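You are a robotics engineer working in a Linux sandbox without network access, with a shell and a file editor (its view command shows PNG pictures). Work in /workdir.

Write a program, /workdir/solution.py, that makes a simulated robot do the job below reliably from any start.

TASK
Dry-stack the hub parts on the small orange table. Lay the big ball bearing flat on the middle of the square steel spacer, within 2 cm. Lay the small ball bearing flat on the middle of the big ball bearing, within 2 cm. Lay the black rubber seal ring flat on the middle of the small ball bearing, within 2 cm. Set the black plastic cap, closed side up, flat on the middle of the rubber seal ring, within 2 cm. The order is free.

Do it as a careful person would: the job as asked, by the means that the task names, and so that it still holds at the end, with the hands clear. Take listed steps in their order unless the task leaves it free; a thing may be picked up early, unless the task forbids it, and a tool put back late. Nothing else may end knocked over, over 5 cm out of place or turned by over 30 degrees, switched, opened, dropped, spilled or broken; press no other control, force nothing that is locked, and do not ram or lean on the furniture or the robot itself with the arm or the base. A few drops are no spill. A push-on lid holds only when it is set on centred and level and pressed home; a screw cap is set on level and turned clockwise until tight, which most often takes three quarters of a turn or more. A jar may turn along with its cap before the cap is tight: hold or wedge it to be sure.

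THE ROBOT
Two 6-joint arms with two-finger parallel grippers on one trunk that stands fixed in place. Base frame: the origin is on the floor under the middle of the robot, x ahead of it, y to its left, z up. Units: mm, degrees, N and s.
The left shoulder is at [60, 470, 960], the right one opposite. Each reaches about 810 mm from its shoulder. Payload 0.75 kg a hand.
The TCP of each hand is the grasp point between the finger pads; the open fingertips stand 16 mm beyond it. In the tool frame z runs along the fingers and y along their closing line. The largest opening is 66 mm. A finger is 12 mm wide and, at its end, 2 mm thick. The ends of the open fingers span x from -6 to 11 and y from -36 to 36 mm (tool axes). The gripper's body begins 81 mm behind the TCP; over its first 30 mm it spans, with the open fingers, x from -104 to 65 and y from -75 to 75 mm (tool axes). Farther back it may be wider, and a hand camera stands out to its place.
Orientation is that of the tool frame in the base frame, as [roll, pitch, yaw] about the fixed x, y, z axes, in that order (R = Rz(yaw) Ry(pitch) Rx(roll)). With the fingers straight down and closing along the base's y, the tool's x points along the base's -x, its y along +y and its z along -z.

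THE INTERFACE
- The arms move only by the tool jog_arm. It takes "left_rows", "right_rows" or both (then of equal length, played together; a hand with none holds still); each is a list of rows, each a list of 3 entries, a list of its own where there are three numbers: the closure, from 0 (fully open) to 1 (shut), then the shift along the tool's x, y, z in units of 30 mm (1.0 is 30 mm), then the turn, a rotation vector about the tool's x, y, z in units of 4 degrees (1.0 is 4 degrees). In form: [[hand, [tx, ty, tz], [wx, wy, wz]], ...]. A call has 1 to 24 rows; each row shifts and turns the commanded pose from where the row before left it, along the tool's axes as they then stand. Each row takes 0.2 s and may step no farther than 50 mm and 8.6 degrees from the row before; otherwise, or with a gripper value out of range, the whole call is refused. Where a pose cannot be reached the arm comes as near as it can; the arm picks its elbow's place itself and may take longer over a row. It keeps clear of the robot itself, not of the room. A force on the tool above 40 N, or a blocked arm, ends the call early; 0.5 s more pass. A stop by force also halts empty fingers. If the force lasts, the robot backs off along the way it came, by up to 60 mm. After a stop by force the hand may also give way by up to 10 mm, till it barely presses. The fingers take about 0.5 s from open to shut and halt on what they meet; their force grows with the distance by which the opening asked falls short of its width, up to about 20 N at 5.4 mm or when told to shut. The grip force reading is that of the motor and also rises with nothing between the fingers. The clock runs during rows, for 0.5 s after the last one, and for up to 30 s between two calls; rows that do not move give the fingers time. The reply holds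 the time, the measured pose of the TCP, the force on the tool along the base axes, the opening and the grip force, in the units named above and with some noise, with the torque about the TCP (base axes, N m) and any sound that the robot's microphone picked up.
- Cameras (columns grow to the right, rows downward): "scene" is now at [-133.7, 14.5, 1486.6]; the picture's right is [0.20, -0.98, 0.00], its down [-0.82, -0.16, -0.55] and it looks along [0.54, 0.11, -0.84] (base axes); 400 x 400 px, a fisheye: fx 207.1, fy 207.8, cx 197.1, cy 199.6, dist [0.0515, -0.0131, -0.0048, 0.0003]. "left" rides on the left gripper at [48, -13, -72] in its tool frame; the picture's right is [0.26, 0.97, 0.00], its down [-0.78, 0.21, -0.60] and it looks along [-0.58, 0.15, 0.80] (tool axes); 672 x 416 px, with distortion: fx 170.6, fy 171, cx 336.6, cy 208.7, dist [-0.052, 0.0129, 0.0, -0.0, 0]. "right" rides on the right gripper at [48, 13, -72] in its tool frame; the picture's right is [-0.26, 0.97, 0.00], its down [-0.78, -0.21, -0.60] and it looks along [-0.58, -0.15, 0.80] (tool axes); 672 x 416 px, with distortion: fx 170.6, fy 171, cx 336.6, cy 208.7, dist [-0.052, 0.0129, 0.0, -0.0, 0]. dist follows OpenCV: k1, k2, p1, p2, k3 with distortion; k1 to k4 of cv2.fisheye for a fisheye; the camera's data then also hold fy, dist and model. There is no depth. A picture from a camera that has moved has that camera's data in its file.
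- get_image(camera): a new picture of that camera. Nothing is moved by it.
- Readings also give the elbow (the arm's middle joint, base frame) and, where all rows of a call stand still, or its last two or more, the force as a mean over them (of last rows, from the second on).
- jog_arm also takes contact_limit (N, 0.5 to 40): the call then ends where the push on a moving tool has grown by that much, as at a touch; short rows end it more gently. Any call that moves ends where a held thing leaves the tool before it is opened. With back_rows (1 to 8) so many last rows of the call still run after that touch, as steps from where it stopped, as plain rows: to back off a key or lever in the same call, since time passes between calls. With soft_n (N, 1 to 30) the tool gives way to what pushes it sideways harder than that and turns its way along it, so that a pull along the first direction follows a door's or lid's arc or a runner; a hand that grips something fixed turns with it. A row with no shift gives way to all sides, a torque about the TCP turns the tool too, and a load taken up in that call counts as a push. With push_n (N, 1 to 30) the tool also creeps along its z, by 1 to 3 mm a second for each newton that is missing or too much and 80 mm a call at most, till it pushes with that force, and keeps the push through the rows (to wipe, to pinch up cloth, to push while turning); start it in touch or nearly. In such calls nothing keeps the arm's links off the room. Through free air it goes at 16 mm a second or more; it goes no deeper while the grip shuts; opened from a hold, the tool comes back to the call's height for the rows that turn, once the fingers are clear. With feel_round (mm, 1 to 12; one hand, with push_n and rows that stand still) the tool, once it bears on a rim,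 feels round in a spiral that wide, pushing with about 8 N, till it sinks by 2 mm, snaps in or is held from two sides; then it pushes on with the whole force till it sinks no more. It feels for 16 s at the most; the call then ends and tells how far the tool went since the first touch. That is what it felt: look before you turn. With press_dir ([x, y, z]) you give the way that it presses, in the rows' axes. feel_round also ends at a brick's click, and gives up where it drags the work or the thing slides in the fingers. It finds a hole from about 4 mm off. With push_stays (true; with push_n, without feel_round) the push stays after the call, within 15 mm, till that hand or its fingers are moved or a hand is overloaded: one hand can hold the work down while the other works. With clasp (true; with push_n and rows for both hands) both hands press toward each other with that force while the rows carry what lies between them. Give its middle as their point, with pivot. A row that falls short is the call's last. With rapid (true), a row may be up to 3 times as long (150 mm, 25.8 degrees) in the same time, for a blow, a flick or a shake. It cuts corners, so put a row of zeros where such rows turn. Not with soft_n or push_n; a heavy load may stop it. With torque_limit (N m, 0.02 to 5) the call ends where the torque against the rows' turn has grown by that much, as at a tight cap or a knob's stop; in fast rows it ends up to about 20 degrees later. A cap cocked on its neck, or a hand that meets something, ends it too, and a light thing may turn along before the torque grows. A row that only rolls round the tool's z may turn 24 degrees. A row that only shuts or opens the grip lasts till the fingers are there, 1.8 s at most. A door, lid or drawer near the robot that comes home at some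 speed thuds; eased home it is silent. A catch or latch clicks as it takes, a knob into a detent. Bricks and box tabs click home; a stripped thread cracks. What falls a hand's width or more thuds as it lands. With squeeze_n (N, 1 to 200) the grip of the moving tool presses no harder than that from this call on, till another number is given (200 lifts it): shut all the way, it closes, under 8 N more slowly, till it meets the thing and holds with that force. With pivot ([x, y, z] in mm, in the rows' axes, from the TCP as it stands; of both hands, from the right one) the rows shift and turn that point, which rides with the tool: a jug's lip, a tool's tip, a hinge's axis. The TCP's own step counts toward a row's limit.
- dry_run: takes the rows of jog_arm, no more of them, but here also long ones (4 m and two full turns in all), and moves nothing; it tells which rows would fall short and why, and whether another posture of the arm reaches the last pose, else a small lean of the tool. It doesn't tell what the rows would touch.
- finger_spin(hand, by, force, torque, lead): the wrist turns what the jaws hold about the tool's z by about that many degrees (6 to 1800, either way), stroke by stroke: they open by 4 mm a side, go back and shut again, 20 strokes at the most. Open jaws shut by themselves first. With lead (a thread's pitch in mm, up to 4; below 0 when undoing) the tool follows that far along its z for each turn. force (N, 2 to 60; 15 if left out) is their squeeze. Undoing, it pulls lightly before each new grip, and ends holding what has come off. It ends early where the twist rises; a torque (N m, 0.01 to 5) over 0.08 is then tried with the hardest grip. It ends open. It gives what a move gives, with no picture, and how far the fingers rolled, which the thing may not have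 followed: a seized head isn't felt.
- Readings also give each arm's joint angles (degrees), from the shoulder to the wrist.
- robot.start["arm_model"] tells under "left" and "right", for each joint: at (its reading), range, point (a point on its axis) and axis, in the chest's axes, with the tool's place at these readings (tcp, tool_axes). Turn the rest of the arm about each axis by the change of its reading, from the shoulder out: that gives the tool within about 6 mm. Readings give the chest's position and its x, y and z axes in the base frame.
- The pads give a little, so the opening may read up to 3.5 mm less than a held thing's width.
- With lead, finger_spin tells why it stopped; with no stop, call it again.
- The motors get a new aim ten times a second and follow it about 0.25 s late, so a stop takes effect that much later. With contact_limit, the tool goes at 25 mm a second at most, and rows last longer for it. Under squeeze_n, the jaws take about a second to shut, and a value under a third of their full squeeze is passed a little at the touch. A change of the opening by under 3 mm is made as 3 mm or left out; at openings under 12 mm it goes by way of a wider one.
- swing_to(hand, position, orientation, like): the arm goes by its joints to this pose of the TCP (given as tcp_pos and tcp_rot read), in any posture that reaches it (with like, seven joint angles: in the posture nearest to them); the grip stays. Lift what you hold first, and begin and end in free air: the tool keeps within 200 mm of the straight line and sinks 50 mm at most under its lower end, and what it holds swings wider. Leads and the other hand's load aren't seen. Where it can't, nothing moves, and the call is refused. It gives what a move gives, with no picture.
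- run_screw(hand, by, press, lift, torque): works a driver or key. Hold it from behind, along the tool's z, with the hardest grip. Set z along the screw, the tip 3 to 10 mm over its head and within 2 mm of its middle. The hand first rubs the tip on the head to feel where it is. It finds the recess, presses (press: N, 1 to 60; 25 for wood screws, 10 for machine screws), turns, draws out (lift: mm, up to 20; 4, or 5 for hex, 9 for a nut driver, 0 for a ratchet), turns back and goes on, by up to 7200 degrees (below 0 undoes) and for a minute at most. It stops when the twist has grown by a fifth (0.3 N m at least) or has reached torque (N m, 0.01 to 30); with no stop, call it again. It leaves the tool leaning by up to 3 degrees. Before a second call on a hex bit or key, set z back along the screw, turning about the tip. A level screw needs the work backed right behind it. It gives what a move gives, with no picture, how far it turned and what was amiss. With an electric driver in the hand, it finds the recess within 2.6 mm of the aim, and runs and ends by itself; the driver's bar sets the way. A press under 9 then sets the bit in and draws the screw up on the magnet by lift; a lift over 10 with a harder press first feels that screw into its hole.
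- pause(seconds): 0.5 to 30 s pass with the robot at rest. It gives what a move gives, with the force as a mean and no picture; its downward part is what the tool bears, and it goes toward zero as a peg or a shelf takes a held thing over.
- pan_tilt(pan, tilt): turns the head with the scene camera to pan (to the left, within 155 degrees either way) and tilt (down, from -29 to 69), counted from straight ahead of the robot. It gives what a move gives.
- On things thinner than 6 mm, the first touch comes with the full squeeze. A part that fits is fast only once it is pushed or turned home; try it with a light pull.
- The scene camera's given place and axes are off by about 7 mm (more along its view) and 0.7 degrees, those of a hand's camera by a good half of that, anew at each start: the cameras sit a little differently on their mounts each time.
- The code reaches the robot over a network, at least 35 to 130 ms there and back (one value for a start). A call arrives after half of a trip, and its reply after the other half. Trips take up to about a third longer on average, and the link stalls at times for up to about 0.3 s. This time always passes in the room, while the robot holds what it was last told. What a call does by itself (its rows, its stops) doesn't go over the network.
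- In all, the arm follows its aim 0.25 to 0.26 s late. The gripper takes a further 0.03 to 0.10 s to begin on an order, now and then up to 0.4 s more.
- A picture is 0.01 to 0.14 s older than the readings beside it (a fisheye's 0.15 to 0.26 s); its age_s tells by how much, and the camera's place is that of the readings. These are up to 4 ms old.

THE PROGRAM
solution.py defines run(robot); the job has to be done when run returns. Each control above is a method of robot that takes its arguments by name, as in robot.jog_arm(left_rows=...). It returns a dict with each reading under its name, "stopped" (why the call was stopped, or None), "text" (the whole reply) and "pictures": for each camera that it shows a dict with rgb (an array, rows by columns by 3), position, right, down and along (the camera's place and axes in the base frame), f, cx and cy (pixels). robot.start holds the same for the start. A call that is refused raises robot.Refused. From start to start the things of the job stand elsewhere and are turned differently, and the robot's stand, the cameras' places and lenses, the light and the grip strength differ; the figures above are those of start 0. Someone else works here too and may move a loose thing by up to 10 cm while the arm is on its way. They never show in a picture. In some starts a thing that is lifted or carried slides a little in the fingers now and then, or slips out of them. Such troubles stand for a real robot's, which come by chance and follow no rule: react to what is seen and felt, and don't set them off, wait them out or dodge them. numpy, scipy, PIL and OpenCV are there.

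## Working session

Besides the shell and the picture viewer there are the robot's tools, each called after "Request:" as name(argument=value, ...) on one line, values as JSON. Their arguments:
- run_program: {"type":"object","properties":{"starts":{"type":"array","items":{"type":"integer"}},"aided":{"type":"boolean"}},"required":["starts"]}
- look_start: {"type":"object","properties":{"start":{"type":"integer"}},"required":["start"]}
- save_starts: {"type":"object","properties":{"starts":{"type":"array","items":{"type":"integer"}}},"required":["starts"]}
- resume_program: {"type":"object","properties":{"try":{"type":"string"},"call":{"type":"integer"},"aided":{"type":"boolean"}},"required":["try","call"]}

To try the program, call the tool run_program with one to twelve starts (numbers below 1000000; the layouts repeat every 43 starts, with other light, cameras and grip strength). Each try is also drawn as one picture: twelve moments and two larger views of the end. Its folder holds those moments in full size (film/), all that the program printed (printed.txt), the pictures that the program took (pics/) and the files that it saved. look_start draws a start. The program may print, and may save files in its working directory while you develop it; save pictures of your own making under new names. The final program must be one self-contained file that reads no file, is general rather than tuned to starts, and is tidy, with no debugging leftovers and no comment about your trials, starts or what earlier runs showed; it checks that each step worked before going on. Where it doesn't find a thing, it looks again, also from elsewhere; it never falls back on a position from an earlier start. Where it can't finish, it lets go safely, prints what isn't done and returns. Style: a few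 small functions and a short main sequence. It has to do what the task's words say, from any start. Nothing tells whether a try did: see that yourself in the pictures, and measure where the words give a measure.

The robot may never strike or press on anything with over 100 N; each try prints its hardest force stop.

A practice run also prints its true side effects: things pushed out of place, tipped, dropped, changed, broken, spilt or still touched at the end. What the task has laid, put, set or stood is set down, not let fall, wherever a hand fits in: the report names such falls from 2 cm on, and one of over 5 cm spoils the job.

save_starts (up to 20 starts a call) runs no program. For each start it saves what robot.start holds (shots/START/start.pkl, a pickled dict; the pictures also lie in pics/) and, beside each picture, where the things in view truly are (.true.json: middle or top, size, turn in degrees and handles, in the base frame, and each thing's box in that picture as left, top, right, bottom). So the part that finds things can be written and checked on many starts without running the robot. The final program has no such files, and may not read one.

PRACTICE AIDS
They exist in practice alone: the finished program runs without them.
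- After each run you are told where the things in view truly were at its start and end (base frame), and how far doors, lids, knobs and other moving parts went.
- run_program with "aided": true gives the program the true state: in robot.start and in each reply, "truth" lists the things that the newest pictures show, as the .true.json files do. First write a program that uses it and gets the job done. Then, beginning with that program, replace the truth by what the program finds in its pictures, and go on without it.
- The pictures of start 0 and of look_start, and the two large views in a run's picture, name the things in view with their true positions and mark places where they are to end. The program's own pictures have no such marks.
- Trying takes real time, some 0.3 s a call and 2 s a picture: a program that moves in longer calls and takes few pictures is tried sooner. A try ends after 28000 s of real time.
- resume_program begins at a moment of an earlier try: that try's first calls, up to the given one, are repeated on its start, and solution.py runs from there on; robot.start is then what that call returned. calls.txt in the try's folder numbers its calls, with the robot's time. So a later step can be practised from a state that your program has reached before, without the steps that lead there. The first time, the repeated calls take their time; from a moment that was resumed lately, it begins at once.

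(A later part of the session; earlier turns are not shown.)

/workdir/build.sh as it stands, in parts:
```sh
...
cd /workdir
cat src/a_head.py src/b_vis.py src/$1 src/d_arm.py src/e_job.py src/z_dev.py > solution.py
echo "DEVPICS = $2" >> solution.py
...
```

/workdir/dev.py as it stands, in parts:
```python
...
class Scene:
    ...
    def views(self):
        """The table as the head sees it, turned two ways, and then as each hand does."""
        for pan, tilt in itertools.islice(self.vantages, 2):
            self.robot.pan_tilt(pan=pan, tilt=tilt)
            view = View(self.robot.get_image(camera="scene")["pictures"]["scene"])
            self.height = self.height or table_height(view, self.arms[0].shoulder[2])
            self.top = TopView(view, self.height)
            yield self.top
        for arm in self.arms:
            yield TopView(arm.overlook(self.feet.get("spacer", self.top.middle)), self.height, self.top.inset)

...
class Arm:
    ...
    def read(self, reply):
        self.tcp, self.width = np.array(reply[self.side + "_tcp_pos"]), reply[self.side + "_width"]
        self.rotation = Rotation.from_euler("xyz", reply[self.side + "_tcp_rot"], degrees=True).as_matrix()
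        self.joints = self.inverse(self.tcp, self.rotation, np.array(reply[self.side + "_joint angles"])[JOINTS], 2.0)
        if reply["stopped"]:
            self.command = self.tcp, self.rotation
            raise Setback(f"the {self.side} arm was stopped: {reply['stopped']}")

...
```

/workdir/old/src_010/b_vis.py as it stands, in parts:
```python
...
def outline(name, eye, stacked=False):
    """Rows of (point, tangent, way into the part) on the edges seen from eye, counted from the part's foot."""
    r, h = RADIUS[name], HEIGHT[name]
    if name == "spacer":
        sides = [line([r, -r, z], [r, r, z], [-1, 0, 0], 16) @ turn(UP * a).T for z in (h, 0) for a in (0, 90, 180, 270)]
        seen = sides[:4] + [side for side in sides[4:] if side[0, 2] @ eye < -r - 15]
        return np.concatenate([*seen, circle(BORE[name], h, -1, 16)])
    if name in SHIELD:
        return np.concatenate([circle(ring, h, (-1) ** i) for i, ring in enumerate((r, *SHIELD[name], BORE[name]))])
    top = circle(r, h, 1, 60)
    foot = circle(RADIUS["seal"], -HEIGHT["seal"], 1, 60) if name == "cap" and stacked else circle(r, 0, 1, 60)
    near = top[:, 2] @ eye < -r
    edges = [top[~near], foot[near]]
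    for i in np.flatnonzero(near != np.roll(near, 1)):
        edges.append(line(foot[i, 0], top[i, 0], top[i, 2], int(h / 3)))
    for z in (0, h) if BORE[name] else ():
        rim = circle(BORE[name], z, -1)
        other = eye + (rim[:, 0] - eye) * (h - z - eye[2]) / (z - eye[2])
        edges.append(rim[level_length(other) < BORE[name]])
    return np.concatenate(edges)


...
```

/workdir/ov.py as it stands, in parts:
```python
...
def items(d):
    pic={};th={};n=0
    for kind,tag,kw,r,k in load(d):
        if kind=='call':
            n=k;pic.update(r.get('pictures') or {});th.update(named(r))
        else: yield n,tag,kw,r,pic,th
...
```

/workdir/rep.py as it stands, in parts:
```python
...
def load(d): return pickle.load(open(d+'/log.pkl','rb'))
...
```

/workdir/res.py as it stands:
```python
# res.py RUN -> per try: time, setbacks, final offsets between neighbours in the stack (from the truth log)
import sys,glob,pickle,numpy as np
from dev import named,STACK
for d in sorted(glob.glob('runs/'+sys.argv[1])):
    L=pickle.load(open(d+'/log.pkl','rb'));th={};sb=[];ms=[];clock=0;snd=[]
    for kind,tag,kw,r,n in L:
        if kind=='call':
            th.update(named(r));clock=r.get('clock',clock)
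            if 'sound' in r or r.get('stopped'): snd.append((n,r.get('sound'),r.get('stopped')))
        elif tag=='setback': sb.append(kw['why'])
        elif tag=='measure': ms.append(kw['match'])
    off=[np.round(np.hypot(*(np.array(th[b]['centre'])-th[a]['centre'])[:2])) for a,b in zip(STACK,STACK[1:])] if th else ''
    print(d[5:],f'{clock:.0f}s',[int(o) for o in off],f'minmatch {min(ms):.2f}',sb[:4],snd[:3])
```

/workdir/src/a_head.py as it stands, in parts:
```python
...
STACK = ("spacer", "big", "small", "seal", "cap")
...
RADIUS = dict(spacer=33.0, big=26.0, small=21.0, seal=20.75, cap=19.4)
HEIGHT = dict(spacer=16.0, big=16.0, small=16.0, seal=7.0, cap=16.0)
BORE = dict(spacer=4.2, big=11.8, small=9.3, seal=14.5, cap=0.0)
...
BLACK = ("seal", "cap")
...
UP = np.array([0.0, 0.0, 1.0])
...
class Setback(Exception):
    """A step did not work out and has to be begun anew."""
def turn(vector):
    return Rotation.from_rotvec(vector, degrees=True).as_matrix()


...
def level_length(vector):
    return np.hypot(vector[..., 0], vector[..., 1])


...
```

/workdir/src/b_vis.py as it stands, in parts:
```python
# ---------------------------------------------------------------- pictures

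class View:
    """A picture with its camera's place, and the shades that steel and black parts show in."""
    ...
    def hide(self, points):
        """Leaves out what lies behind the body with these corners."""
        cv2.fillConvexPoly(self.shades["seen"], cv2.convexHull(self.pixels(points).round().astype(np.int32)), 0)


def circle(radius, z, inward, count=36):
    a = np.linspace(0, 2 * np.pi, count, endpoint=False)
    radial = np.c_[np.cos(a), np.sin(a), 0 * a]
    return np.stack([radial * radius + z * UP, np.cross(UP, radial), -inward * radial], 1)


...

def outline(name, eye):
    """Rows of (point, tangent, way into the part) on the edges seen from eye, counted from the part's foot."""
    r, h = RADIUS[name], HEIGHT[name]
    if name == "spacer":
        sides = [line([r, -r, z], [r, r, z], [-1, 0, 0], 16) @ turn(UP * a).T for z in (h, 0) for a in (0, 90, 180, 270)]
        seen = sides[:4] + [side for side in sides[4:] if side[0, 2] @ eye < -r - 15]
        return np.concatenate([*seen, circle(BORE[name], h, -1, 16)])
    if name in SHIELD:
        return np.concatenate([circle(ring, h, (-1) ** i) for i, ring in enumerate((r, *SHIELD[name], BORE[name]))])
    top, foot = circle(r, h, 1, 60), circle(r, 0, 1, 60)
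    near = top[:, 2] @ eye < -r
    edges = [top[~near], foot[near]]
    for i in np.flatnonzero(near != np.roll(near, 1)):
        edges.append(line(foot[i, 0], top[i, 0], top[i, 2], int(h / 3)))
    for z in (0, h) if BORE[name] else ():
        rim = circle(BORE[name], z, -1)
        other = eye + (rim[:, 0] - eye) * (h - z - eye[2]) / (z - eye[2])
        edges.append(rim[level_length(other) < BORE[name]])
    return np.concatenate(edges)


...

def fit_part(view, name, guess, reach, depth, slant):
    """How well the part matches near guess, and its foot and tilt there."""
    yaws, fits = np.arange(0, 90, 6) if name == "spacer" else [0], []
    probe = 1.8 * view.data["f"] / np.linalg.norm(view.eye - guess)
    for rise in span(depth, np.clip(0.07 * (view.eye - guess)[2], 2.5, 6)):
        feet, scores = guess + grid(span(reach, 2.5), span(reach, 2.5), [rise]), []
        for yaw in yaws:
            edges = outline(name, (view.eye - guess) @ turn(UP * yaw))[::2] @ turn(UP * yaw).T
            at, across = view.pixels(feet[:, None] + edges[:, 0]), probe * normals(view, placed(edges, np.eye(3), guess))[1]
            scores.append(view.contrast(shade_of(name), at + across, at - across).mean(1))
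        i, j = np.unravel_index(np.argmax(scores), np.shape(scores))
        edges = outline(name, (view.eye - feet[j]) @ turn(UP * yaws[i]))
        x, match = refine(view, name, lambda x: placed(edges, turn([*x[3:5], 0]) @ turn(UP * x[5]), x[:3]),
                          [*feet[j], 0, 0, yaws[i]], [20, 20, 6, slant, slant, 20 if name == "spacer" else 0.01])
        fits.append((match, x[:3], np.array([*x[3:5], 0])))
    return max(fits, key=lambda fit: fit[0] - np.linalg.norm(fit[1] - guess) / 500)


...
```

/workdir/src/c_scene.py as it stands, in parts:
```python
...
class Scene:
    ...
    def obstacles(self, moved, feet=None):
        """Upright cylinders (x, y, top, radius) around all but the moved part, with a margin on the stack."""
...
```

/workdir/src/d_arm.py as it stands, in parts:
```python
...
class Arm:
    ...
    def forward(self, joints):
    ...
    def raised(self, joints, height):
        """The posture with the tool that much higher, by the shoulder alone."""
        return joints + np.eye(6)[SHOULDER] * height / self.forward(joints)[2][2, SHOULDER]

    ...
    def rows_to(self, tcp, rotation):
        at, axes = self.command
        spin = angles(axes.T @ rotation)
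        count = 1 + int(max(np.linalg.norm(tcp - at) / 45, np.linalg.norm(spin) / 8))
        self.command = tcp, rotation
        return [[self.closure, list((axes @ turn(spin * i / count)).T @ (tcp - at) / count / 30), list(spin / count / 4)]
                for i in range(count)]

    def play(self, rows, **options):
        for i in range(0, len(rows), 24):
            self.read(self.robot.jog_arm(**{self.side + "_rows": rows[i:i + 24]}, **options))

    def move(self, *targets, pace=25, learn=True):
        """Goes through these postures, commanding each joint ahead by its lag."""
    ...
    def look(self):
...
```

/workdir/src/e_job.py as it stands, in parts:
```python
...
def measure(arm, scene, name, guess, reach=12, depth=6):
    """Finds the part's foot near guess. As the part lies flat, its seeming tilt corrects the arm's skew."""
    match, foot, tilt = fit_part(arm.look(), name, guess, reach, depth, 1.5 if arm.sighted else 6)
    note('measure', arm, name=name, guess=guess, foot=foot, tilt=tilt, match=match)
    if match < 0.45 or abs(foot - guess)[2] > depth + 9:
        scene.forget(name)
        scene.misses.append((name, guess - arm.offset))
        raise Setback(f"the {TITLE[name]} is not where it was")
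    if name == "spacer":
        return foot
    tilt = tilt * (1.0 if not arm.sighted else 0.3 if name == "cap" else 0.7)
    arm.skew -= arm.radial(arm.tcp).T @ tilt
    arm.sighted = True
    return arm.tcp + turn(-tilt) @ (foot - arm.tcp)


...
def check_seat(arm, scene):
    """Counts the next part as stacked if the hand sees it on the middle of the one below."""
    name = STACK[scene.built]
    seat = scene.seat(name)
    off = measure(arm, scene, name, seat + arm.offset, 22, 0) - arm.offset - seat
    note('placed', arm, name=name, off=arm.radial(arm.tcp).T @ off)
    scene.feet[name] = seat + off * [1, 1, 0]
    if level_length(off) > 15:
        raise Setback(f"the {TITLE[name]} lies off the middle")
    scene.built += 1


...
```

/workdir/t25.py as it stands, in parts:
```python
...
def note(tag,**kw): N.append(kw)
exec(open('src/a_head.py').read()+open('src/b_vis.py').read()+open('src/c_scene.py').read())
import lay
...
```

Request:
run_program(starts=[86,93,99,100,101,107,111,112,114,119,122,128], aided=true)

```text
start 86: the program ran to its end; ended at 145 s after 110 calls; force stops 0; side effects: none; picture: runs/013_start86/film.png
truly, at the start (base frame, mm): ball bearing middle [303.0, 36.0, 993.0], turned -175.0 degrees; drilled spacer middle [418.0, 18.0, 993.0], turned -35.0 degrees; ball bearing middle [496.0, -121.0, 993.0], turned 168.0 degrees; oil seal middle [467.0, 195.0, 988.0], turned -7.0 degrees; gear oil can cap middle [531.0, 67.0, 993.0], turned 18.0 degrees; gearbox jack lever middle [217.0, -13.0, 855.0], turned to -0.0 degrees (shut 0.0, open 34.0); gearbox table middle [495.0, 71.0, 848.0], slid to -0.0 (shut 0.0, open 90.0)
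truly, at the end (base frame, mm): ball bearing middle [418.0, 17.0, 1009.0], turned -163.0 degrees; drilled spacer middle [418.0, 18.0, 993.0], turned -35.0 degrees; ball bearing middle [417.0, 17.0, 1025.0], turned -178.0 degrees; oil seal middle [415.0, 18.0, 1036.0], turned -26.0 degrees; gear oil can cap middle [415.0, 18.0, 1048.0], turned 8.0 degrees
truly, parts that move: gearbox jack lever turns from 0 (shut) to 34 (open) degrees: -0 at the start, -0 to -0 on the way, -0 at the end; gearbox table slides from 0 (shut) to 90 (open) mm: -0 at the start, -0 to -0 on the way, -0 at the end; gearbox jack release valve turns from 0 (shut) to 90 (open) degrees: 0 at the start, 0 to 0 on the way, 0 at the end
All parts are stacked.

start 93: the program ran to its end; ended at 151 s after 114 calls; force stops 0; side effects: none; picture: runs/013_start93/film.png
truly, at the start (base frame, mm): ball bearing middle [343.0, 83.0, 993.0], turned 14.0 degrees; drilled spacer middle [588.0, 27.0, 993.0], turned 87.0 degrees; ball bearing middle [425.0, -102.0, 993.0], turned -120.0 degrees; oil seal middle [571.0, 142.0, 988.0], turned -131.0 degrees; gear oil can cap middle [596.0, -78.0, 993.0], turned -120.0 degrees; gearbox jack lever middle [244.0, 138.0, 855.0], turned to -0.0 degrees (shut 0.0, open 34.0); gearbox table middle [500.0, 0.0, 848.0], slid to -0.0 (shut 0.0, open 90.0); m-twelve nut middle [683.0, -90.0, 990.0], turned -90.0 degrees
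truly, at the end (base frame, mm): ball bearing middle [589.0, 27.0, 1009.0], turned 33.0 degrees; drilled spacer middle [588.0, 27.0, 993.0], turned 87.0 degrees; ball bearing middle [589.0, 27.0, 1025.0], turned -102.0 degrees; oil seal middle [588.0, 29.0, 1036.0], turned -138.0 degrees; gear oil can cap middle [588.0, 29.0, 1048.0], turned -118.0 degrees
truly, parts that move: gearbox jack lever turns from 0 (shut) to 34 (open) degrees: -0 at the start, -0 to -0 on the way, -0 at the end; gearbox table slides from 0 (shut) to 90 (open) mm: -0 at the start, -0 to -0 on the way, -0 at the end
All parts are stacked.

start 99: the program ran to its end; ended at 153 s after 126 calls; force stops 0; side effects: none; picture: runs/013_start99/film.png
truly, at the start (base frame, mm): ball bearing middle [583.0, -24.0, 993.0], turned -9.0 degrees; drilled spacer middle [457.0, 83.0, 993.0], turned 55.0 degrees; ball bearing middle [630.0, 72.0, 993.0], turned -27.0 degrees; oil seal middle [445.0, -92.0, 988.0], turned -60.0 degrees; gear oil can cap middle [416.0, 176.0, 993.0], turned -46.0 degrees; m-twelve nut middle [363.0, 140.0, 990.0], turned 90.0 degrees; gearbox table middle [450.0, 50.0, 848.0], slid to -0.0 (shut 0.0, open 90.0)
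truly, at the end (base frame, mm): ball bearing middle [457.0, 85.0, 1009.0], turned 4.0 degrees; drilled spacer middle [457.0, 83.0, 993.0], turned 55.0 degrees; ball bearing middle [456.0, 85.0, 1025.0], turned -36.0 degrees; oil seal middle [455.0, 84.0, 1036.0], turned -48.0 degrees; gear oil can cap middle [456.0, 84.0, 1048.0], turned -24.0 degrees
truly, parts that move: gearbox table slides from 0 (shut) to 90 (open) mm: -0 at the start, -0 to -0 on the way, -0 at the end; gearbox jack lever turns from 0 (shut) to 34 (open) degrees: -0 at the start, -0 to -0 on the way, -0 at the end
the cap is not where it was
All parts are stacked.

start 100: the program ran to its end; ended at 143 s after 117 calls; force stops 0; side effects: none; picture: runs/013_start100/film.png
truly, at the start (base frame, mm): ball bearing middle [457.0, 53.0, 993.0], turned -37.0 degrees; drilled spacer middle [569.0, 61.0, 993.0], turned 23.0 degrees; ball bearing middle [439.0, -49.0, 993.0], turned -145.0 degrees; oil seal middle [480.0, 182.0, 988.0], turned 130.0 degrees; gear oil can cap middle [573.0, -55.0, 993.0], turned 6.0 degrees; gearbox jack lever middle [294.0, 188.0, 855.0], turned to -0.0 degrees (shut 0.0, open 34.0); m-twelve nut middle [640.0, -40.0, 990.0], turned -90.0 degrees; gearbox table middle [550.0, 50.0, 848.0], slid to -0.0 (shut 0.0, open 90.0)
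truly, at the end (base frame, mm): ball bearing middle [570.0, 60.0, 1009.0], turned -23.0 degrees; drilled spacer middle [569.0, 61.0, 993.0], turned 23.0 degrees; ball bearing middle [570.0, 60.0, 1025.0], turned -127.0 degrees; oil seal middle [570.0, 59.0, 1036.0], turned 130.0 degrees; gear oil can cap middle [569.0, 59.0, 1048.0], turned 11.0 degrees; gearbox jack lever middle [294.0, 188.0, 855.0], turned to -0.0 degrees (shut 0.0, open 34.0)
truly, parts that move: gearbox jack lever turns from 0 (shut) to 34 (open) degrees: -0 at the start, -0 to -0 on the way, -0 at the end; gearbox table slides from 0 (shut) to 90 (open) mm: -0 at the start, -0 to -0 on the way, -0 at the end
All parts are stacked.

start 101: the program ran to its end; ended at 157 s after 118 calls; force stops 0; side effects: none; picture: runs/013_start101/film.png
truly, at the start (base frame, mm): ball bearing middle [376.0, 52.0, 993.0], turned -2.0 degrees; drilled spacer middle [622.0, 23.0, 993.0], turned -27.0 degrees; ball bearing middle [412.0, -66.0, 993.0], turned 168.0 degrees; oil seal middle [527.0, 105.0, 988.0], turned -135.0 degrees; gear oil can cap middle [526.0, -95.0, 993.0], turned -66.0 degrees; gearbox jack lever middle [244.0, 138.0, 855.0], turned to -0.0 degrees (shut 0.0, open 34.0); gearbox table middle [500.0, 0.0, 848.0], slid to -0.0 (shut 0.0, open 90.0); m-twelve nut middle [685.0, -90.0, 990.0], turned -90.0 degrees
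truly, at the end (base frame, mm): ball bearing middle [624.0, 22.0, 1009.0], turned 16.0 degrees; drilled spacer middle [622.0, 23.0, 993.0], turned -27.0 degrees; ball bearing middle [623.0, 22.0, 1025.0], turned -171.0 degrees; oil seal middle [623.0, 23.0, 1036.0], turned -134.0 degrees; gear oil can cap middle [621.0, 24.0, 1048.0], turned -52.0 degrees
truly, parts that move: gearbox jack lever turns from 0 (shut) to 34 (open) degrees: -0 at the start, -0 to -0 on the way, -0 at the end; gearbox table slides from 0 (shut) to 90 (open) mm: -0 at the start, -0 to -0 on the way, -0 at the end
All parts are stacked.

start 107: the program ran to its end; ended at 184 s after 139 calls; force stops 0; side effects: none; picture: runs/013_start107/film.png
truly, at the start (base frame, mm): ball bearing middle [356.0, 25.0, 993.0], turned 135.0 degrees; drilled spacer middle [487.0, 55.0, 993.0], turned -84.0 degrees; ball bearing middle [348.0, -56.0, 993.0], turned -134.0 degrees; oil seal middle [564.0, 58.0, 988.0], turned -151.0 degrees; gear oil can cap middle [577.0, -21.0, 993.0], turned 37.0 degrees; gearbox jack lever middle [244.0, 138.0, 855.0], turned to -0.0 degrees (shut 0.0, open 34.0); gearbox table middle [500.0, 0.0, 848.0], slid to -0.0 (shut 0.0, open 90.0); m-twelve nut middle [664.0, -90.0, 990.0], turned -90.0 degrees
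truly, at the end (base frame, mm): ball bearing middle [488.0, 55.0, 1009.0], turned 148.0 degrees; drilled spacer middle [487.0, 55.0, 993.0], turned -84.0 degrees; ball bearing middle [488.0, 55.0, 1025.0], turned -117.0 degrees; oil seal middle [487.0, 55.0, 1036.0], turned 167.0 degrees; gear oil can cap middle [487.0, 54.0, 1048.0], turned 45.0 degrees
truly, parts that move: gearbox jack lever turns from 0 (shut) to 34 (open) degrees: -0 at the start, -0 to -0 on the way, -0 at the end; gearbox table slides from 0 (shut) to 90 (open) mm: -0 at the start, -0 to -0 on the way, -0 at the end; gearbox jack release valve turns from 0 (shut) to 90 (open) degrees: 0 at the start, 0 to 0 on the way, 0 at the end
All parts are stacked.

start 111: the program ran to its end; ended at 143 s after 107 calls; force stops 0; side effects: none; picture: runs/013_start111/film.png
truly, at the start (base frame, mm): ball bearing middle [595.0, 110.0, 993.0], turned 177.0 degrees; drilled spacer middle [521.0, -62.0, 993.0], turned -157.0 degrees; ball bearing middle [409.0, -47.0, 993.0], turned 47.0 degrees; oil seal middle [630.0, 4.0, 988.0], turned 114.0 degrees; gear oil can cap middle [549.0, -168.0, 993.0], turned -13.0 degrees; m-twelve nut middle [619.0, -180.0, 990.0], turned -135.0 degrees
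truly, at the end (base frame, mm): ball bearing middle [522.0, -62.0, 1009.0], turned 162.0 degrees; drilled spacer middle [521.0, -62.0, 993.0], turned -157.0 degrees; ball bearing middle [521.0, -61.0, 1025.0], turned 37.0 degrees; oil seal middle [521.0, -61.0, 1036.0], turned 105.0 degrees; gear oil can cap middle [519.0, -62.0, 1048.0], turned -4.0 degrees
truly, parts that move: gearbox jack lever turns from 0 (shut) to 34 (open) degrees: -0 at the start, -0 to -0 on the way, -0 at the end; gearbox table slides from 0 (shut) to 90 (open) mm: -0 at the start, -0 to -0 on the way, -0 at the end
All parts are stacked.

start 112: the program ran to its end; ended at 186 s after 135 calls; force stops 0; side effects: none; picture: runs/013_start112/film.png
truly, at the start (base frame, mm): ball bearing middle [444.0, 108.0, 993.0], turned 18.0 degrees; drilled spacer middle [612.0, -67.0, 993.0], turned -145.0 degrees; ball bearing middle [390.0, -50.0, 993.0], turned -16.0 degrees; oil seal middle [615.0, 46.0, 988.0], turned 50.0 degrees; gear oil can cap middle [490.0, -27.0, 993.0], turned 4.0 degrees; gearbox jack lever middle [294.0, 188.0, 855.0], turned to -0.0 degrees (shut 0.0, open 34.0); gearbox table middle [550.0, 50.0, 848.0], slid to -0.0 (shut 0.0, open 90.0)
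truly, at the end (base frame, mm): ball bearing middle [612.0, -66.0, 1009.0], turned -4.0 degrees; drilled spacer middle [612.0, -67.0, 993.0], turned -145.0 degrees; ball bearing middle [612.0, -66.0, 1025.0], turned -34.0 degrees; oil seal middle [611.0, -66.0, 1036.0], turned 14.0 degrees; gear oil can cap middle [610.0, -66.0, 1048.0], turned -7.0 degrees; gearbox jack lever middle [294.0, 188.0, 855.0], turned to -0.0 degrees (shut 0.0, open 34.0)
truly, parts that move: gearbox jack lever turns from 0 (shut) to 34 (open) degrees: -0 at the start, -0 to -0 on the way, -0 at the end; gearbox table slides from 0 (shut) to 90 (open) mm: -0 at the start, -0 to -0 on the way, -0 at the end; gearbox jack release valve turns from 0 (shut) to 90 (open) degrees: 0 at the start, 0 to 0 on the way, 0 at the end
All parts are stacked.

start 114: the program ran to its end; ended at 145 s after 112 calls; force stops 0; side effects: none; picture: runs/013_start114/film.png
truly, at the start (base frame, mm): ball bearing middle [347.0, 52.0, 993.0], turned -89.0 degrees; drilled spacer middle [561.0, 57.0, 993.0], turned 127.0 degrees; ball bearing middle [444.0, -140.0, 993.0], turned -55.0 degrees; oil seal middle [644.0, 144.0, 988.0], turned 172.0 degrees; gear oil can cap middle [550.0, -48.0, 993.0], turned -114.0 degrees; gearbox jack lever middle [244.0, 138.0, 855.0], turned to -0.0 degrees (shut 0.0, open 34.0); gearbox table middle [500.0, 0.0, 848.0], slid to -0.0 (shut 0.0, open 90.0); m-twelve nut middle [653.0, -90.0, 990.0], turned -90.0 degrees
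truly, at the end (base frame, mm): ball bearing middle [562.0, 57.0, 1009.0], turned -75.0 degrees; drilled spacer middle [561.0, 57.0, 993.0], turned 127.0 degrees; ball bearing middle [562.0, 56.0, 1025.0], turned -38.0 degrees; oil seal middle [559.0, 57.0, 1036.0], turned 160.0 degrees; gear oil can cap middle [561.0, 56.0, 1048.0], turned -122.0 degrees; gearbox jack lever middle [244.0, 138.0, 855.0], turned to -0.0 degrees (shut 0.0, open 34.0)
truly, parts that move: gearbox jack lever turns from 0 (shut) to 34 (open) degrees: -0 at the start, -0 to -0 on the way, -0 at the end; gearbox table slides from 0 (shut) to 90 (open) mm: -0 at the start, -0 to -0 on the way, -0 at the end
All parts are stacked.

start 119: the program ran to its end; ended at 146 s after 118 calls; force stops 0; side effects: none; picture: runs/013_start119/film.png
truly, at the start (base frame, mm): ball bearing middle [347.0, 8.0, 993.0], turned -113.0 degrees; drilled spacer middle [461.0, 27.0, 993.0], turned -102.0 degrees; ball bearing middle [455.0, -98.0, 993.0], turned -165.0 degrees; oil seal middle [462.0, 202.0, 988.0], turned 139.0 degrees; gear oil can cap middle [627.0, -2.0, 993.0], turned -104.0 degrees; gearbox jack lever middle [217.0, -13.0, 855.0], turned to -0.0 degrees (shut 0.0, open 34.0); gearbox table middle [495.0, 71.0, 848.0], slid to -0.0 (shut 0.0, open 90.0); m-twelve nut middle [606.0, 54.0, 990.0], turned -45.0 degrees
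truly, at the end (base frame, mm): ball bearing middle [460.0, 27.0, 1009.0], turned -100.0 degrees; drilled spacer middle [461.0, 27.0, 993.0], turned -102.0 degrees; ball bearing middle [460.0, 25.0, 1025.0], turned -155.0 degrees; oil seal middle [459.0, 27.0, 1036.0], turned 127.0 degrees; gear oil can cap middle [459.0, 28.0, 1048.0], turned -93.0 degrees
truly, parts that move: gearbox jack lever turns from 0 (shut) to 34 (open) degrees: -0 at the start, -0 to -0 on the way, -0 at the end; gearbox table slides from 0 (shut) to 90 (open) mm: -0 at the start, -0 to -0 on the way, -0 at the end; gearbox jack release valve turns from 0 (shut) to 90 (open) degrees: 0 at the start, 0 to 0 on the way, 0 at the end
All parts are stacked.

start 122: the program ran to its end; ended at 159 s after 111 calls; force stops 0; side effects: none; picture: runs/013_start122/film.png
truly, at the start (base frame, mm): ball bearing middle [431.0, 49.0, 993.0], turned -131.0 degrees; drilled spacer middle [556.0, 48.0, 993.0], turned 79.0 degrees; ball bearing middle [479.0, -120.0, 993.0], turned -109.0 degrees; oil seal middle [632.0, 89.0, 988.0], turned -82.0 degrees; gear oil can cap middle [645.0, -74.0, 993.0], turned -36.0 degrees; gearbox jack lever middle [294.0, 88.0, 855.0], turned to -0.0 degrees (shut 0.0, open 34.0); gearbox table middle [550.0, -50.0, 848.0], slid to -0.0 (shut 0.0, open 90.0)
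truly, at the end (base frame, mm): ball bearing middle [555.0, 46.0, 1009.0], turned -124.0 degrees; drilled spacer middle [556.0, 48.0, 993.0], turned 79.0 degrees; ball bearing middle [555.0, 47.0, 1025.0], turned -96.0 degrees; oil seal middle [553.0, 48.0, 1036.0], turned -52.0 degrees; gear oil can cap middle [554.0, 48.0, 1048.0], turned -27.0 degrees
truly, parts that move: gearbox jack lever turns from 0 (shut) to 34 (open) degrees: -0 at the start, -0 to -0 on the way, -0 at the end; gearbox table slides from 0 (shut) to 90 (open) mm: -0 at the start, -0 to -0 on the way, -0 at the end
All parts are stacked.

start 128: the program ran to its end; ended at 151 s after 115 calls; force stops 0; side effects: none; picture: runs/013_start128/film.png
truly, at the start (base frame, mm): ball bearing middle [447.0, 58.0, 993.0], turned 14.0 degrees; drilled spacer middle [617.0, -8.0, 993.0], turned 91.0 degrees; ball bearing middle [436.0, -88.0, 993.0], turned 84.0 degrees; oil seal middle [521.0, 9.0, 988.0], turned 76.0 degrees; gear oil can cap middle [505.0, -59.0, 993.0], turned -30.0 degrees; gearbox jack lever middle [294.0, 88.0, 855.0], turned to -0.0 degrees (shut 0.0, open 34.0); gearbox table middle [550.0, -50.0, 848.0], slid to -0.0 (shut 0.0, open 90.0)
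truly, at the end (base frame, mm): ball bearing middle [617.0, -8.0, 1009.0], turned -1.0 degrees; drilled spacer middle [617.0, -8.0, 993.0], turned 91.0 degrees; ball bearing middle [617.0, -8.0, 1025.0], turned 78.0 degrees; oil seal middle [616.0, -7.0, 1036.0], turned 83.0 degrees; gear oil can cap middle [615.0, -6.0, 1048.0], turned -33.0 degrees
truly, parts that move: gearbox jack lever turns from 0 (shut) to 34 (open) degrees: -0 at the start, -0 to -0 on the way, -0 at the end; gearbox table slides from 0 (shut) to 90 (open) mm: -0 at the start, -0 to -0 on the way, -0 at the end; gearbox jack release valve turns from 0 (shut) to 90 (open) degrees: 0 at the start, 0 to 0 on the way, 0 at the end
All parts are stacked.
```

```bash
cd /workdir; python3 res.py '013*'; python3 rep.py 013_start99 -t| cut -c1-170 | tail -22; cat > t26.py <<'E'
import sys,glob,pickle,numpy as np,collections
R=collections.defaultdict(list)
for d in sorted(sum((glob.glob('runs/'+a) for a in sys.argv[1:]),[])):
    if d.endswith('012_start86'): continue
    for kind,tag,kw,r,n in pickle.load(open(d+'/log.pkl','rb')):
        if kind=='call': k=n
        elif tag=='measure': R[kw['name'],'held' if r['held'] else 'stack' if kw['guess'][2]-r['offset'][2]>h+8 else 'table'].append((round(float(kw['match']),2),d[5:]+':'+str(k),round(float((kw['foot']-kw['guess'])[2]),1)))
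        elif tag=='map': h=kw['height']
for k,v in sorted(R.items()): v.sort();print(k,len(v),'median',v[len(v)//2][0],[x[:2] for x in v[:3]],'dz',min(x[2] for x in v),max(x[2] for x in v))
E
python3 t26.py '012*' '013*'
```

```text
013_start100 143s [1, 0, 1, 1] minmatch 0.72 [] []
013_start101 157s [2, 1, 1, 2] minmatch 0.54 [] []
013_start107 184s [1, 0, 1, 1] minmatch 0.69 [] []
013_start111 143s [1, 1, 0, 2] minmatch 0.65 [] []
013_start112 186s [1, 0, 1, 1] minmatch 0.75 [] []
013_start114 144s [1, 1, 3, 2] minmatch 0.72 [] []
013_start119 146s [1, 2, 2, 1] minmatch 0.74 [] []
013_start122 159s [2, 1, 2, 1] minmatch 0.67 [] []
013_start128 150s [0, 0, 1, 1] minmatch 0.73 [] []
013_start86 145s [1, 1, 2, 0] minmatch 0.77 [] []
013_start93 151s [1, 0, 2, 0] minmatch 0.65 [] []
013_start99 153s [2, 1, 1, 1] minmatch 0.13 ['the cap is not where it was'] []
      truth cap [470.0, 163.0, 993.0] tilt 0
94 115s measure l name=cap guess=[418.1 177.4 983.5] foot=[443.9 171.5 989.2] tilt=[0.1 0.  0. ] match=0.13
94 115s setback l why=the cap is not where it was width=54.80
      truth cap [505.0, 155.0, 993.0] tilt 0
99 map h980 b4 spa[442  84 980] big[441  86 996] sma[ 440   85 1012] sea[ 440   83 1028] cap[490 150 980] cl [[344, 139, 991, 15]]
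99 122s choose l name=cap cost=4.84 goal=[ 440.2   83.4 1035.4]
102 125s measure l name=cap guess=[508.1 151.4 983.5] foot=[505.  155.7 981.6] tilt=[ 0.1 -0.1  0. ] match=0.98
102 125s plan l cost=4.84 heading=-66.65 tilt=28 offset=[15.   5.6  1.2] skew=[ 0.2 -0.5  0. ]
106 129s measure l name=cap guess=[505.  155.6 981.6] foot=[503.9 154.1 981.9] tilt=[0.2 0.1 0. ] match=0.93
108 131s measure l name=cap guess=[504.  154.1 981.9] foot=[503.8 154.  981.8] tilt=[0.2 0.1 0. ] match=0.92
110 132s measure l name=cap guess=[503.8 153.9 981.8] foot=[504.  154.3 982. ] tilt=[0.2 0.  0. ] match=0.92
114 138s grip l width=38.50
      truth cap [504.0, 157.0, 1024.0] tilt 3
      truth cap [450.0, 95.0, 1088.0] tilt 4
117 142s measure l name=seal guess=[ 454.2   87.6 1030.1] foot=[ 455.6   83.2 1031.3] tilt=[0.2 0.1 0. ] match=0.51
      truth cap [450.0, 91.0, 1090.0] tilt 4
119 144s measure l name=seal guess=[ 455.6   83.  1031.3] foot=[ 455.7   82.9 1030.9] tilt=[-0. -0.  0.] match=0.54
      truth cap [456.0, 85.0, 1051.0] tilt 1
      truth cap [456.0, 84.0, 1048.0] tilt 1
121 146s set l err=[-0.1  0.3  0.4] width=38.50 tilt=28
124 150s measure l name=cap guess=[ 455.7   82.9 1037.9] foot=[ 452.7   85.2 1040.7] tilt=[ 0.3 -0.2  0. ] match=0.77
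124 150s placed l name=cap off=[-3.8 -0.6  2.8]
('big', 'held') 46 median 0.84 [(0.69, '012_start102:51'), (0.7, '012_start103:50'), (0.73, '012_start103:52')] dz -1.5 2.3
('big', 'stack') 23 median 0.91 [(0.85, '012_start88:29'), (0.85, '012_start92:31'), (0.85, '013_start128:27')] dz -0.3 1.9
('big', 'table') 59 median 0.96 [(0.89, '012_start92:17'), (0.89, '013_start128:13'), (0.9, '012_start88:15')] dz -24.9 11.9
('cap', 'stack') 23 median 0.73 [(0.52, '012_start90:109'), (0.53, '012_start96:114'), (0.54, '013_start101:115')] dz -2.4 6.6
('cap', 'table') 65 median 0.88 [(0.13, '013_start99:94'), (0.77, '012_start92:95'), (0.79, '012_start102:96')] dz -25.5 9.3
('seal', 'held') 46 median 0.74 [(0.51, '013_start99:117'), (0.54, '013_start99:119'), (0.62, '012_start89:101')] dz -3.2 1.3
('seal', 'stack') 23 median 0.8 [(0.65, '013_start99:83'), (0.72, '013_start100:87'), (0.74, '012_start102:85')] dz -2.8 0.1
('seal', 'table') 61 median 0.98 [(0.93, '013_start114:63'), (0.94, '013_start122:64'), (0.95, '013_start107:35')] dz -21.3 1.9
('small', 'held') 48 median 0.92 [(0.83, '013_start86:75'), (0.84, '012_start88:76'), (0.84, '013_start86:77')] dz -0.8 5.6
('small', 'stack') 23 median 0.92 [(0.85, '012_start102:58'), (0.86, '012_start103:57'), (0.87, '012_start92:58')] dz -0.9 0.7
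('small', 'table') 59 median 0.96 [(0.85, '013_start99:35'), (0.86, '013_start128:41'), (0.86, '013_start99:39')] dz -26.4 3.1
('spacer', 'held') 48 median 0.88 [(0.66, '012_start87:23'), (0.68, '012_start87:25'), (0.71, '012_start98:22')] dz -1.5 1.5
```

```bash
cd /workdir; cat zoom.py | head -30; python3 zoom.py 012_start90:109 012_start96:114 013_start101:115 013_start99:117,119,83 012_start89:101 012_start87:23
```

```text
from ov import *
ims=[]
for a in sys.argv[1:]:
    d,c=a.split(':')
    for n,tag,kw,st,pic,th in items(glob.glob('runs/'+d)[0]):
        if tag=='measure' and n in map(int,c.split(',')):
            v=mkview(pic[st['side']],st);nm=kw['name'];stk=nm=='cap' and kw['guess'][2]-st['offset'][2]>1030
            e=[placed(outline(nm,v.eye-kw['foot'],stk),turn(kw['tilt']),kw['foot'])] if nm!='spacer' else []
            ims+=[crop(v,kw['guess']+UP*10,(),sz=170,k=2,txt=f"{d[-7:]} {n} {nm} {kw['match']:.2f}"),crop(v,kw['guess']+UP*10,e,sz=170,k=2)]
mont(ims,4)Traceback (most recent call last):
  File "/workdir/zoom.py", line 8, in <module>
    e=[placed(outline(nm,v.eye-kw['foot'],stk),turn(kw['tilt']),kw['foot'])] if nm!='spacer' else []
              ~~~~~~~^^^^^^^^^^^^^^^^^^^^^^^^^
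TypeError: outline() takes 2 positional arguments but 3 were given
```

View /workdir/v.png

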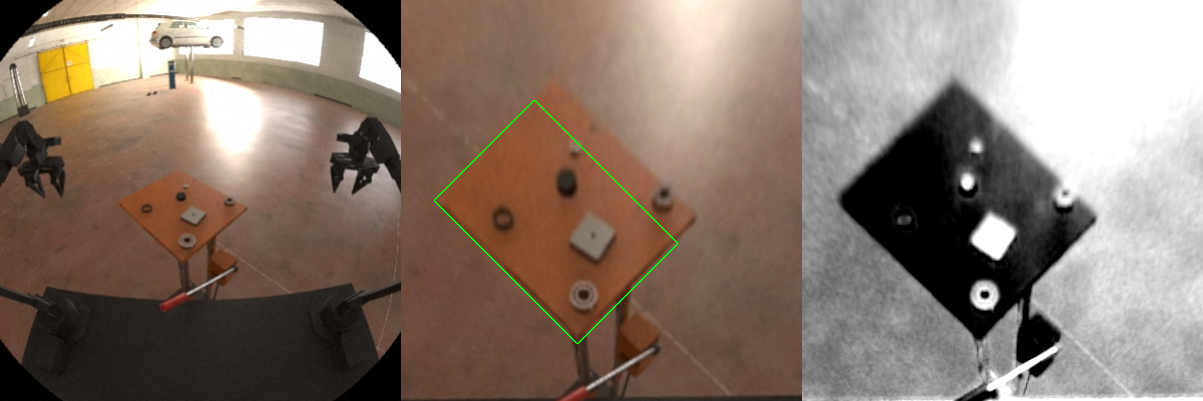

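```bash
cd /workdir; sed -i "s/,stk),turn/),turn/" zoom.py; python3 zoom.py 012_start90:109 012_start96:114 013_start101:115 013_start99:117,83 012_start89:101
```

```text
(no output)
```

View /workdir/v.png

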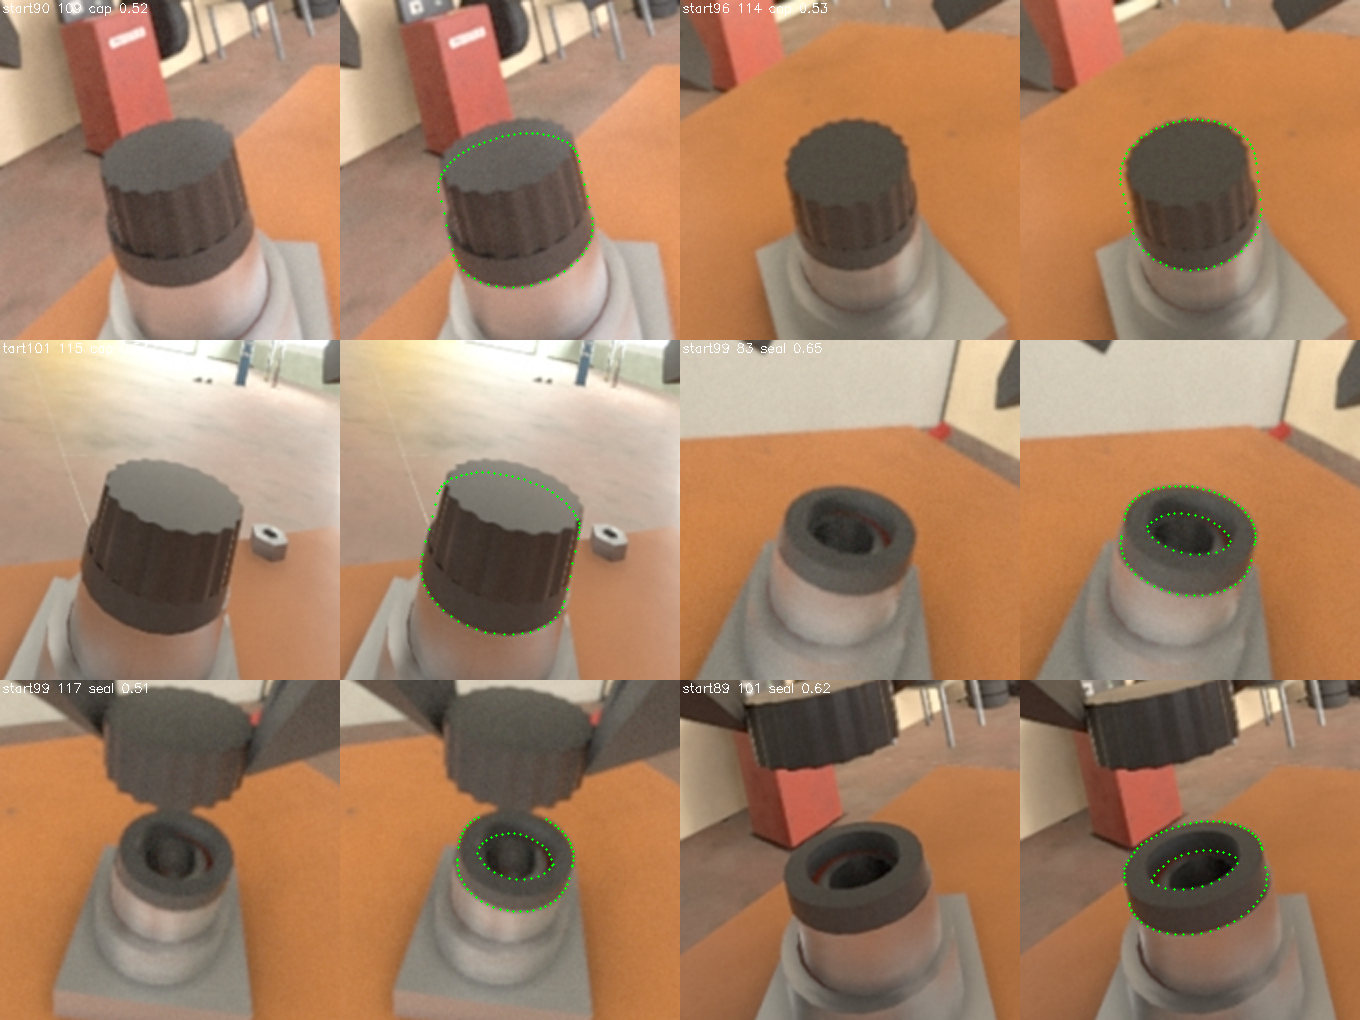

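```bash
cd /workdir; python3 - <<'E'
def sub(f,a,b,n=1):
    s=open(f).read(); assert s.count(a)==1,(f,a,s.count(a)); s=s.replace(a,b); open(f,'w').write(s)
f='src/b_vis.py'
sub(f,'''def outline(name, eye):
    """Rows of (point, tangent, way into the part) on the edges seen from eye, counted from the part's foot."""''','''def outline(name, eye, merged=False):
    """Rows of (point, tangent, way into the part) on the edges seen from eye, counted from the part's foot.
    A merged black part runs into what is dark below it: the cap into the seal, the seal into the bearing's bore."""''')
sub(f,'''    top, foot = circle(r, h, 1, 60), circle(r, 0, 1, 60)
''','''    top = circle(r, h, 1, 60)
    foot = circle(RADIUS["seal"], -HEIGHT["seal"], 1, 60) if name == "cap" and merged else circle(r, 0, 1, 60)
''')
sub(f,'for z in (0, h) if BORE[name] else ():','for z in (0, h) if BORE[name] and not merged else ():')
sub(f,'depth, slant):','depth, slant, merged):')
sub(f,'@ turn(UP * yaw))[::2]','@ turn(UP * yaw), merged)[::2]')
sub(f,'@ turn(UP * yaws[i]))','@ turn(UP * yaws[i]), merged)')
E
cat > t27.py <<'E'
import pickle,glob,sys,collections
exec(open('src/a_head.py').read()+open('src/b_vis.py').read())
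np.set_printoptions(precision=2,suppress=True,linewidth=200)
R=collections.defaultdict(list)
for d in sorted(glob.glob('runs/01[023]*')):
    if d.endswith(('012_start86','010_start69')): continue
    for kind,tag,kw,r,k in pickle.load(open(d+'/log.pkl','rb')):
        if kind=='call' and tag=='get_image': pic=list(r['pictures'].values())[0];n=k
        if kind=='note' and tag=='map': h=kw['height']
        if kind=='note' and tag=='measure' and kw['guess'][2]-r['offset'][2]>h+8:
            v=View(pic,r['tcp']+r['tool']@r['mount'],r['lens']@r['tool'].T);nm=kw['name']
            if r['held']:
                name, foot, axes = r['held']
                rims = np.concatenate([circle(RADIUS[name] + 1.5, z, 1)[:, 0] for z in (-1, HEIGHT[name] + 1)])
                v.hide(r['tcp'] + (foot + rims @ axes.T) @ r['tool'].T)
            def F(nm,g):
                o=[fit_part(v,nm,g,22,0,1.5,s) for s in ((False,True) if nm in BLACK else (False,))];b=max(o,key=lambda x:x[0])
                return [o[0][0],o[-1][0],b[0],level_length(b[1]-g),(b[1]-g)[2]]
            if nm in BLACK: R[nm,bool(r['held'])].append(F(nm,kw['guess']))
            if nm!='cap' and not r['held']: nx=STACK[STACK.index(nm)+1];R['absent',nx].append(F(nx,kw['guess']+UP*HEIGHT[nm]))
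for k,v in R.items(): print(k,len(v));print(np.percentile(v,[0,50,100],0))
pickle.dump(dict(R),open('t27.pkl','wb'))
E
python3 t27.py
```

```text
('absent', 'small') 30
[[ 0.1   0.1   0.1  10.53 -4.03]
 [ 0.82  0.82  0.82 18.96  1.77]
 [ 0.93  0.93  0.93 23.04  4.15]]
('absent', 'seal') 30
[[ 0.14  0.16  0.16  7.97 -3.09]
 [ 0.22  0.3   0.3  15.9   0.56]
 [ 0.32  0.44  0.44 25.54  4.97]]
('seal', False) 30
[[ 0.65  0.83  0.83  0.1  -2.78]
 [ 0.79  0.98  0.98  0.94 -0.77]
 [ 0.84  1.    1.    2.39  0.21]]
('absent', 'cap') 30
[[ 0.12  0.1   0.18  0.15 -5.72]
 [ 0.38  0.3   0.41 10.01 -0.72]
 [ 0.5   0.5   0.5  30.95  3.72]]
('seal', True) 63
[[ 0.51  0.71  0.71  0.05 -3.28]
 [ 0.73  0.9   0.9   0.84 -0.08]
 [ 0.85  1.    1.   10.93  1.58]]
('cap', False) 32
[[ 0.52  0.42  0.7   0.2  -3.05]
 [ 0.73  0.81  0.83  1.03  0.42]
 [ 0.86  0.94  0.94 11.12  1.69]]
```

```bash
cd /workdir; python3 - <<'E'
def sub(f,a,b,n=1):
    s=open(f).read(); assert s.count(a)==1,(f,a,s.count(a)); s=s.replace(a,b); open(f,'w').write(s)
f='src/e_job.py'
sub(f,'''    match, foot, tilt = fit_part(arm.look(), name, guess, reach, depth, 1.5 if arm.sighted else 6)
''','''    view, black_on_stack = arm.look(), name in BLACK and (guess - arm.offset)[2] > scene.height + 4
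    match, foot, tilt = max((fit_part(view, name, guess, reach, depth, 1.5 if arm.sighted else 6, merged)
                             for merged in {False, black_on_stack}), key=lambda fit: fit[0])
''')
sub(f,'if match < 0.45 or','if match < 0.55 or')
sub(f,'if level_length(off) > 15:','if level_length(off) > 10:')
E
cat > src/y_fault.py <<'E'

# ---- fault injection (development only): emulate a slip-out or an off-centre placement
import zlib
_carry, _held_posture = carry, held_posture
FAULT = {}
def carry(arm, scene, posture, height):
    if not FAULT:
        k = zlib.crc32(arm.robot.start["pictures"]["scene"]["rgb"].tobytes())
        rng = np.random.default_rng(k)
        FAULT.update(name=STACK[1 + k % 4], share=rng.choice([0.0, 0.3, 0.6, 0.85, 1.0]), done=False)
    if arm.held and arm.held[0] == FAULT["name"] and not FAULT["done"]:
        FAULT["done"] = True
        clear = scene.obstacles(None)[:, 2].max() + arm.offset[2] + 22 - (arm.tool @ arm.held[1])[2]
        a, b = arm.raised(arm.joints, max(0, clear - arm.tcp[2])), arm.raised(posture, max(height, clear - arm.forward(posture)[0][2]))
        arm.move(a, a + (b - a) * FAULT["share"])
        c = arm.closure
        arm.closure = 0.0; arm.play(arm.rows_to(*arm.command) * 2)
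        arm.closure = c; arm.play(arm.rows_to(*arm.command) * 2)
        arm.command = arm.tcp, arm.rotation
        raise Setback(f"TEST drop {FAULT['name']} {FAULT['share']}")
    _carry(arm, scene, posture, height)
E
cat > buildf.sh <<'E'
#!/bin/bash
cd /workdir
cat src/a_head.py src/b_vis.py src/c_scene.py src/d_arm.py src/e_job.py src/$1 src/z_dev.py > solution.py
echo "DEVPICS = False" >> solution.py
python3 -c "import solution"
E
chmod +x buildf.sh; ./build.sh c_scene.py False; ./buildf.sh y_fault.py
```

```text
(no output)
```

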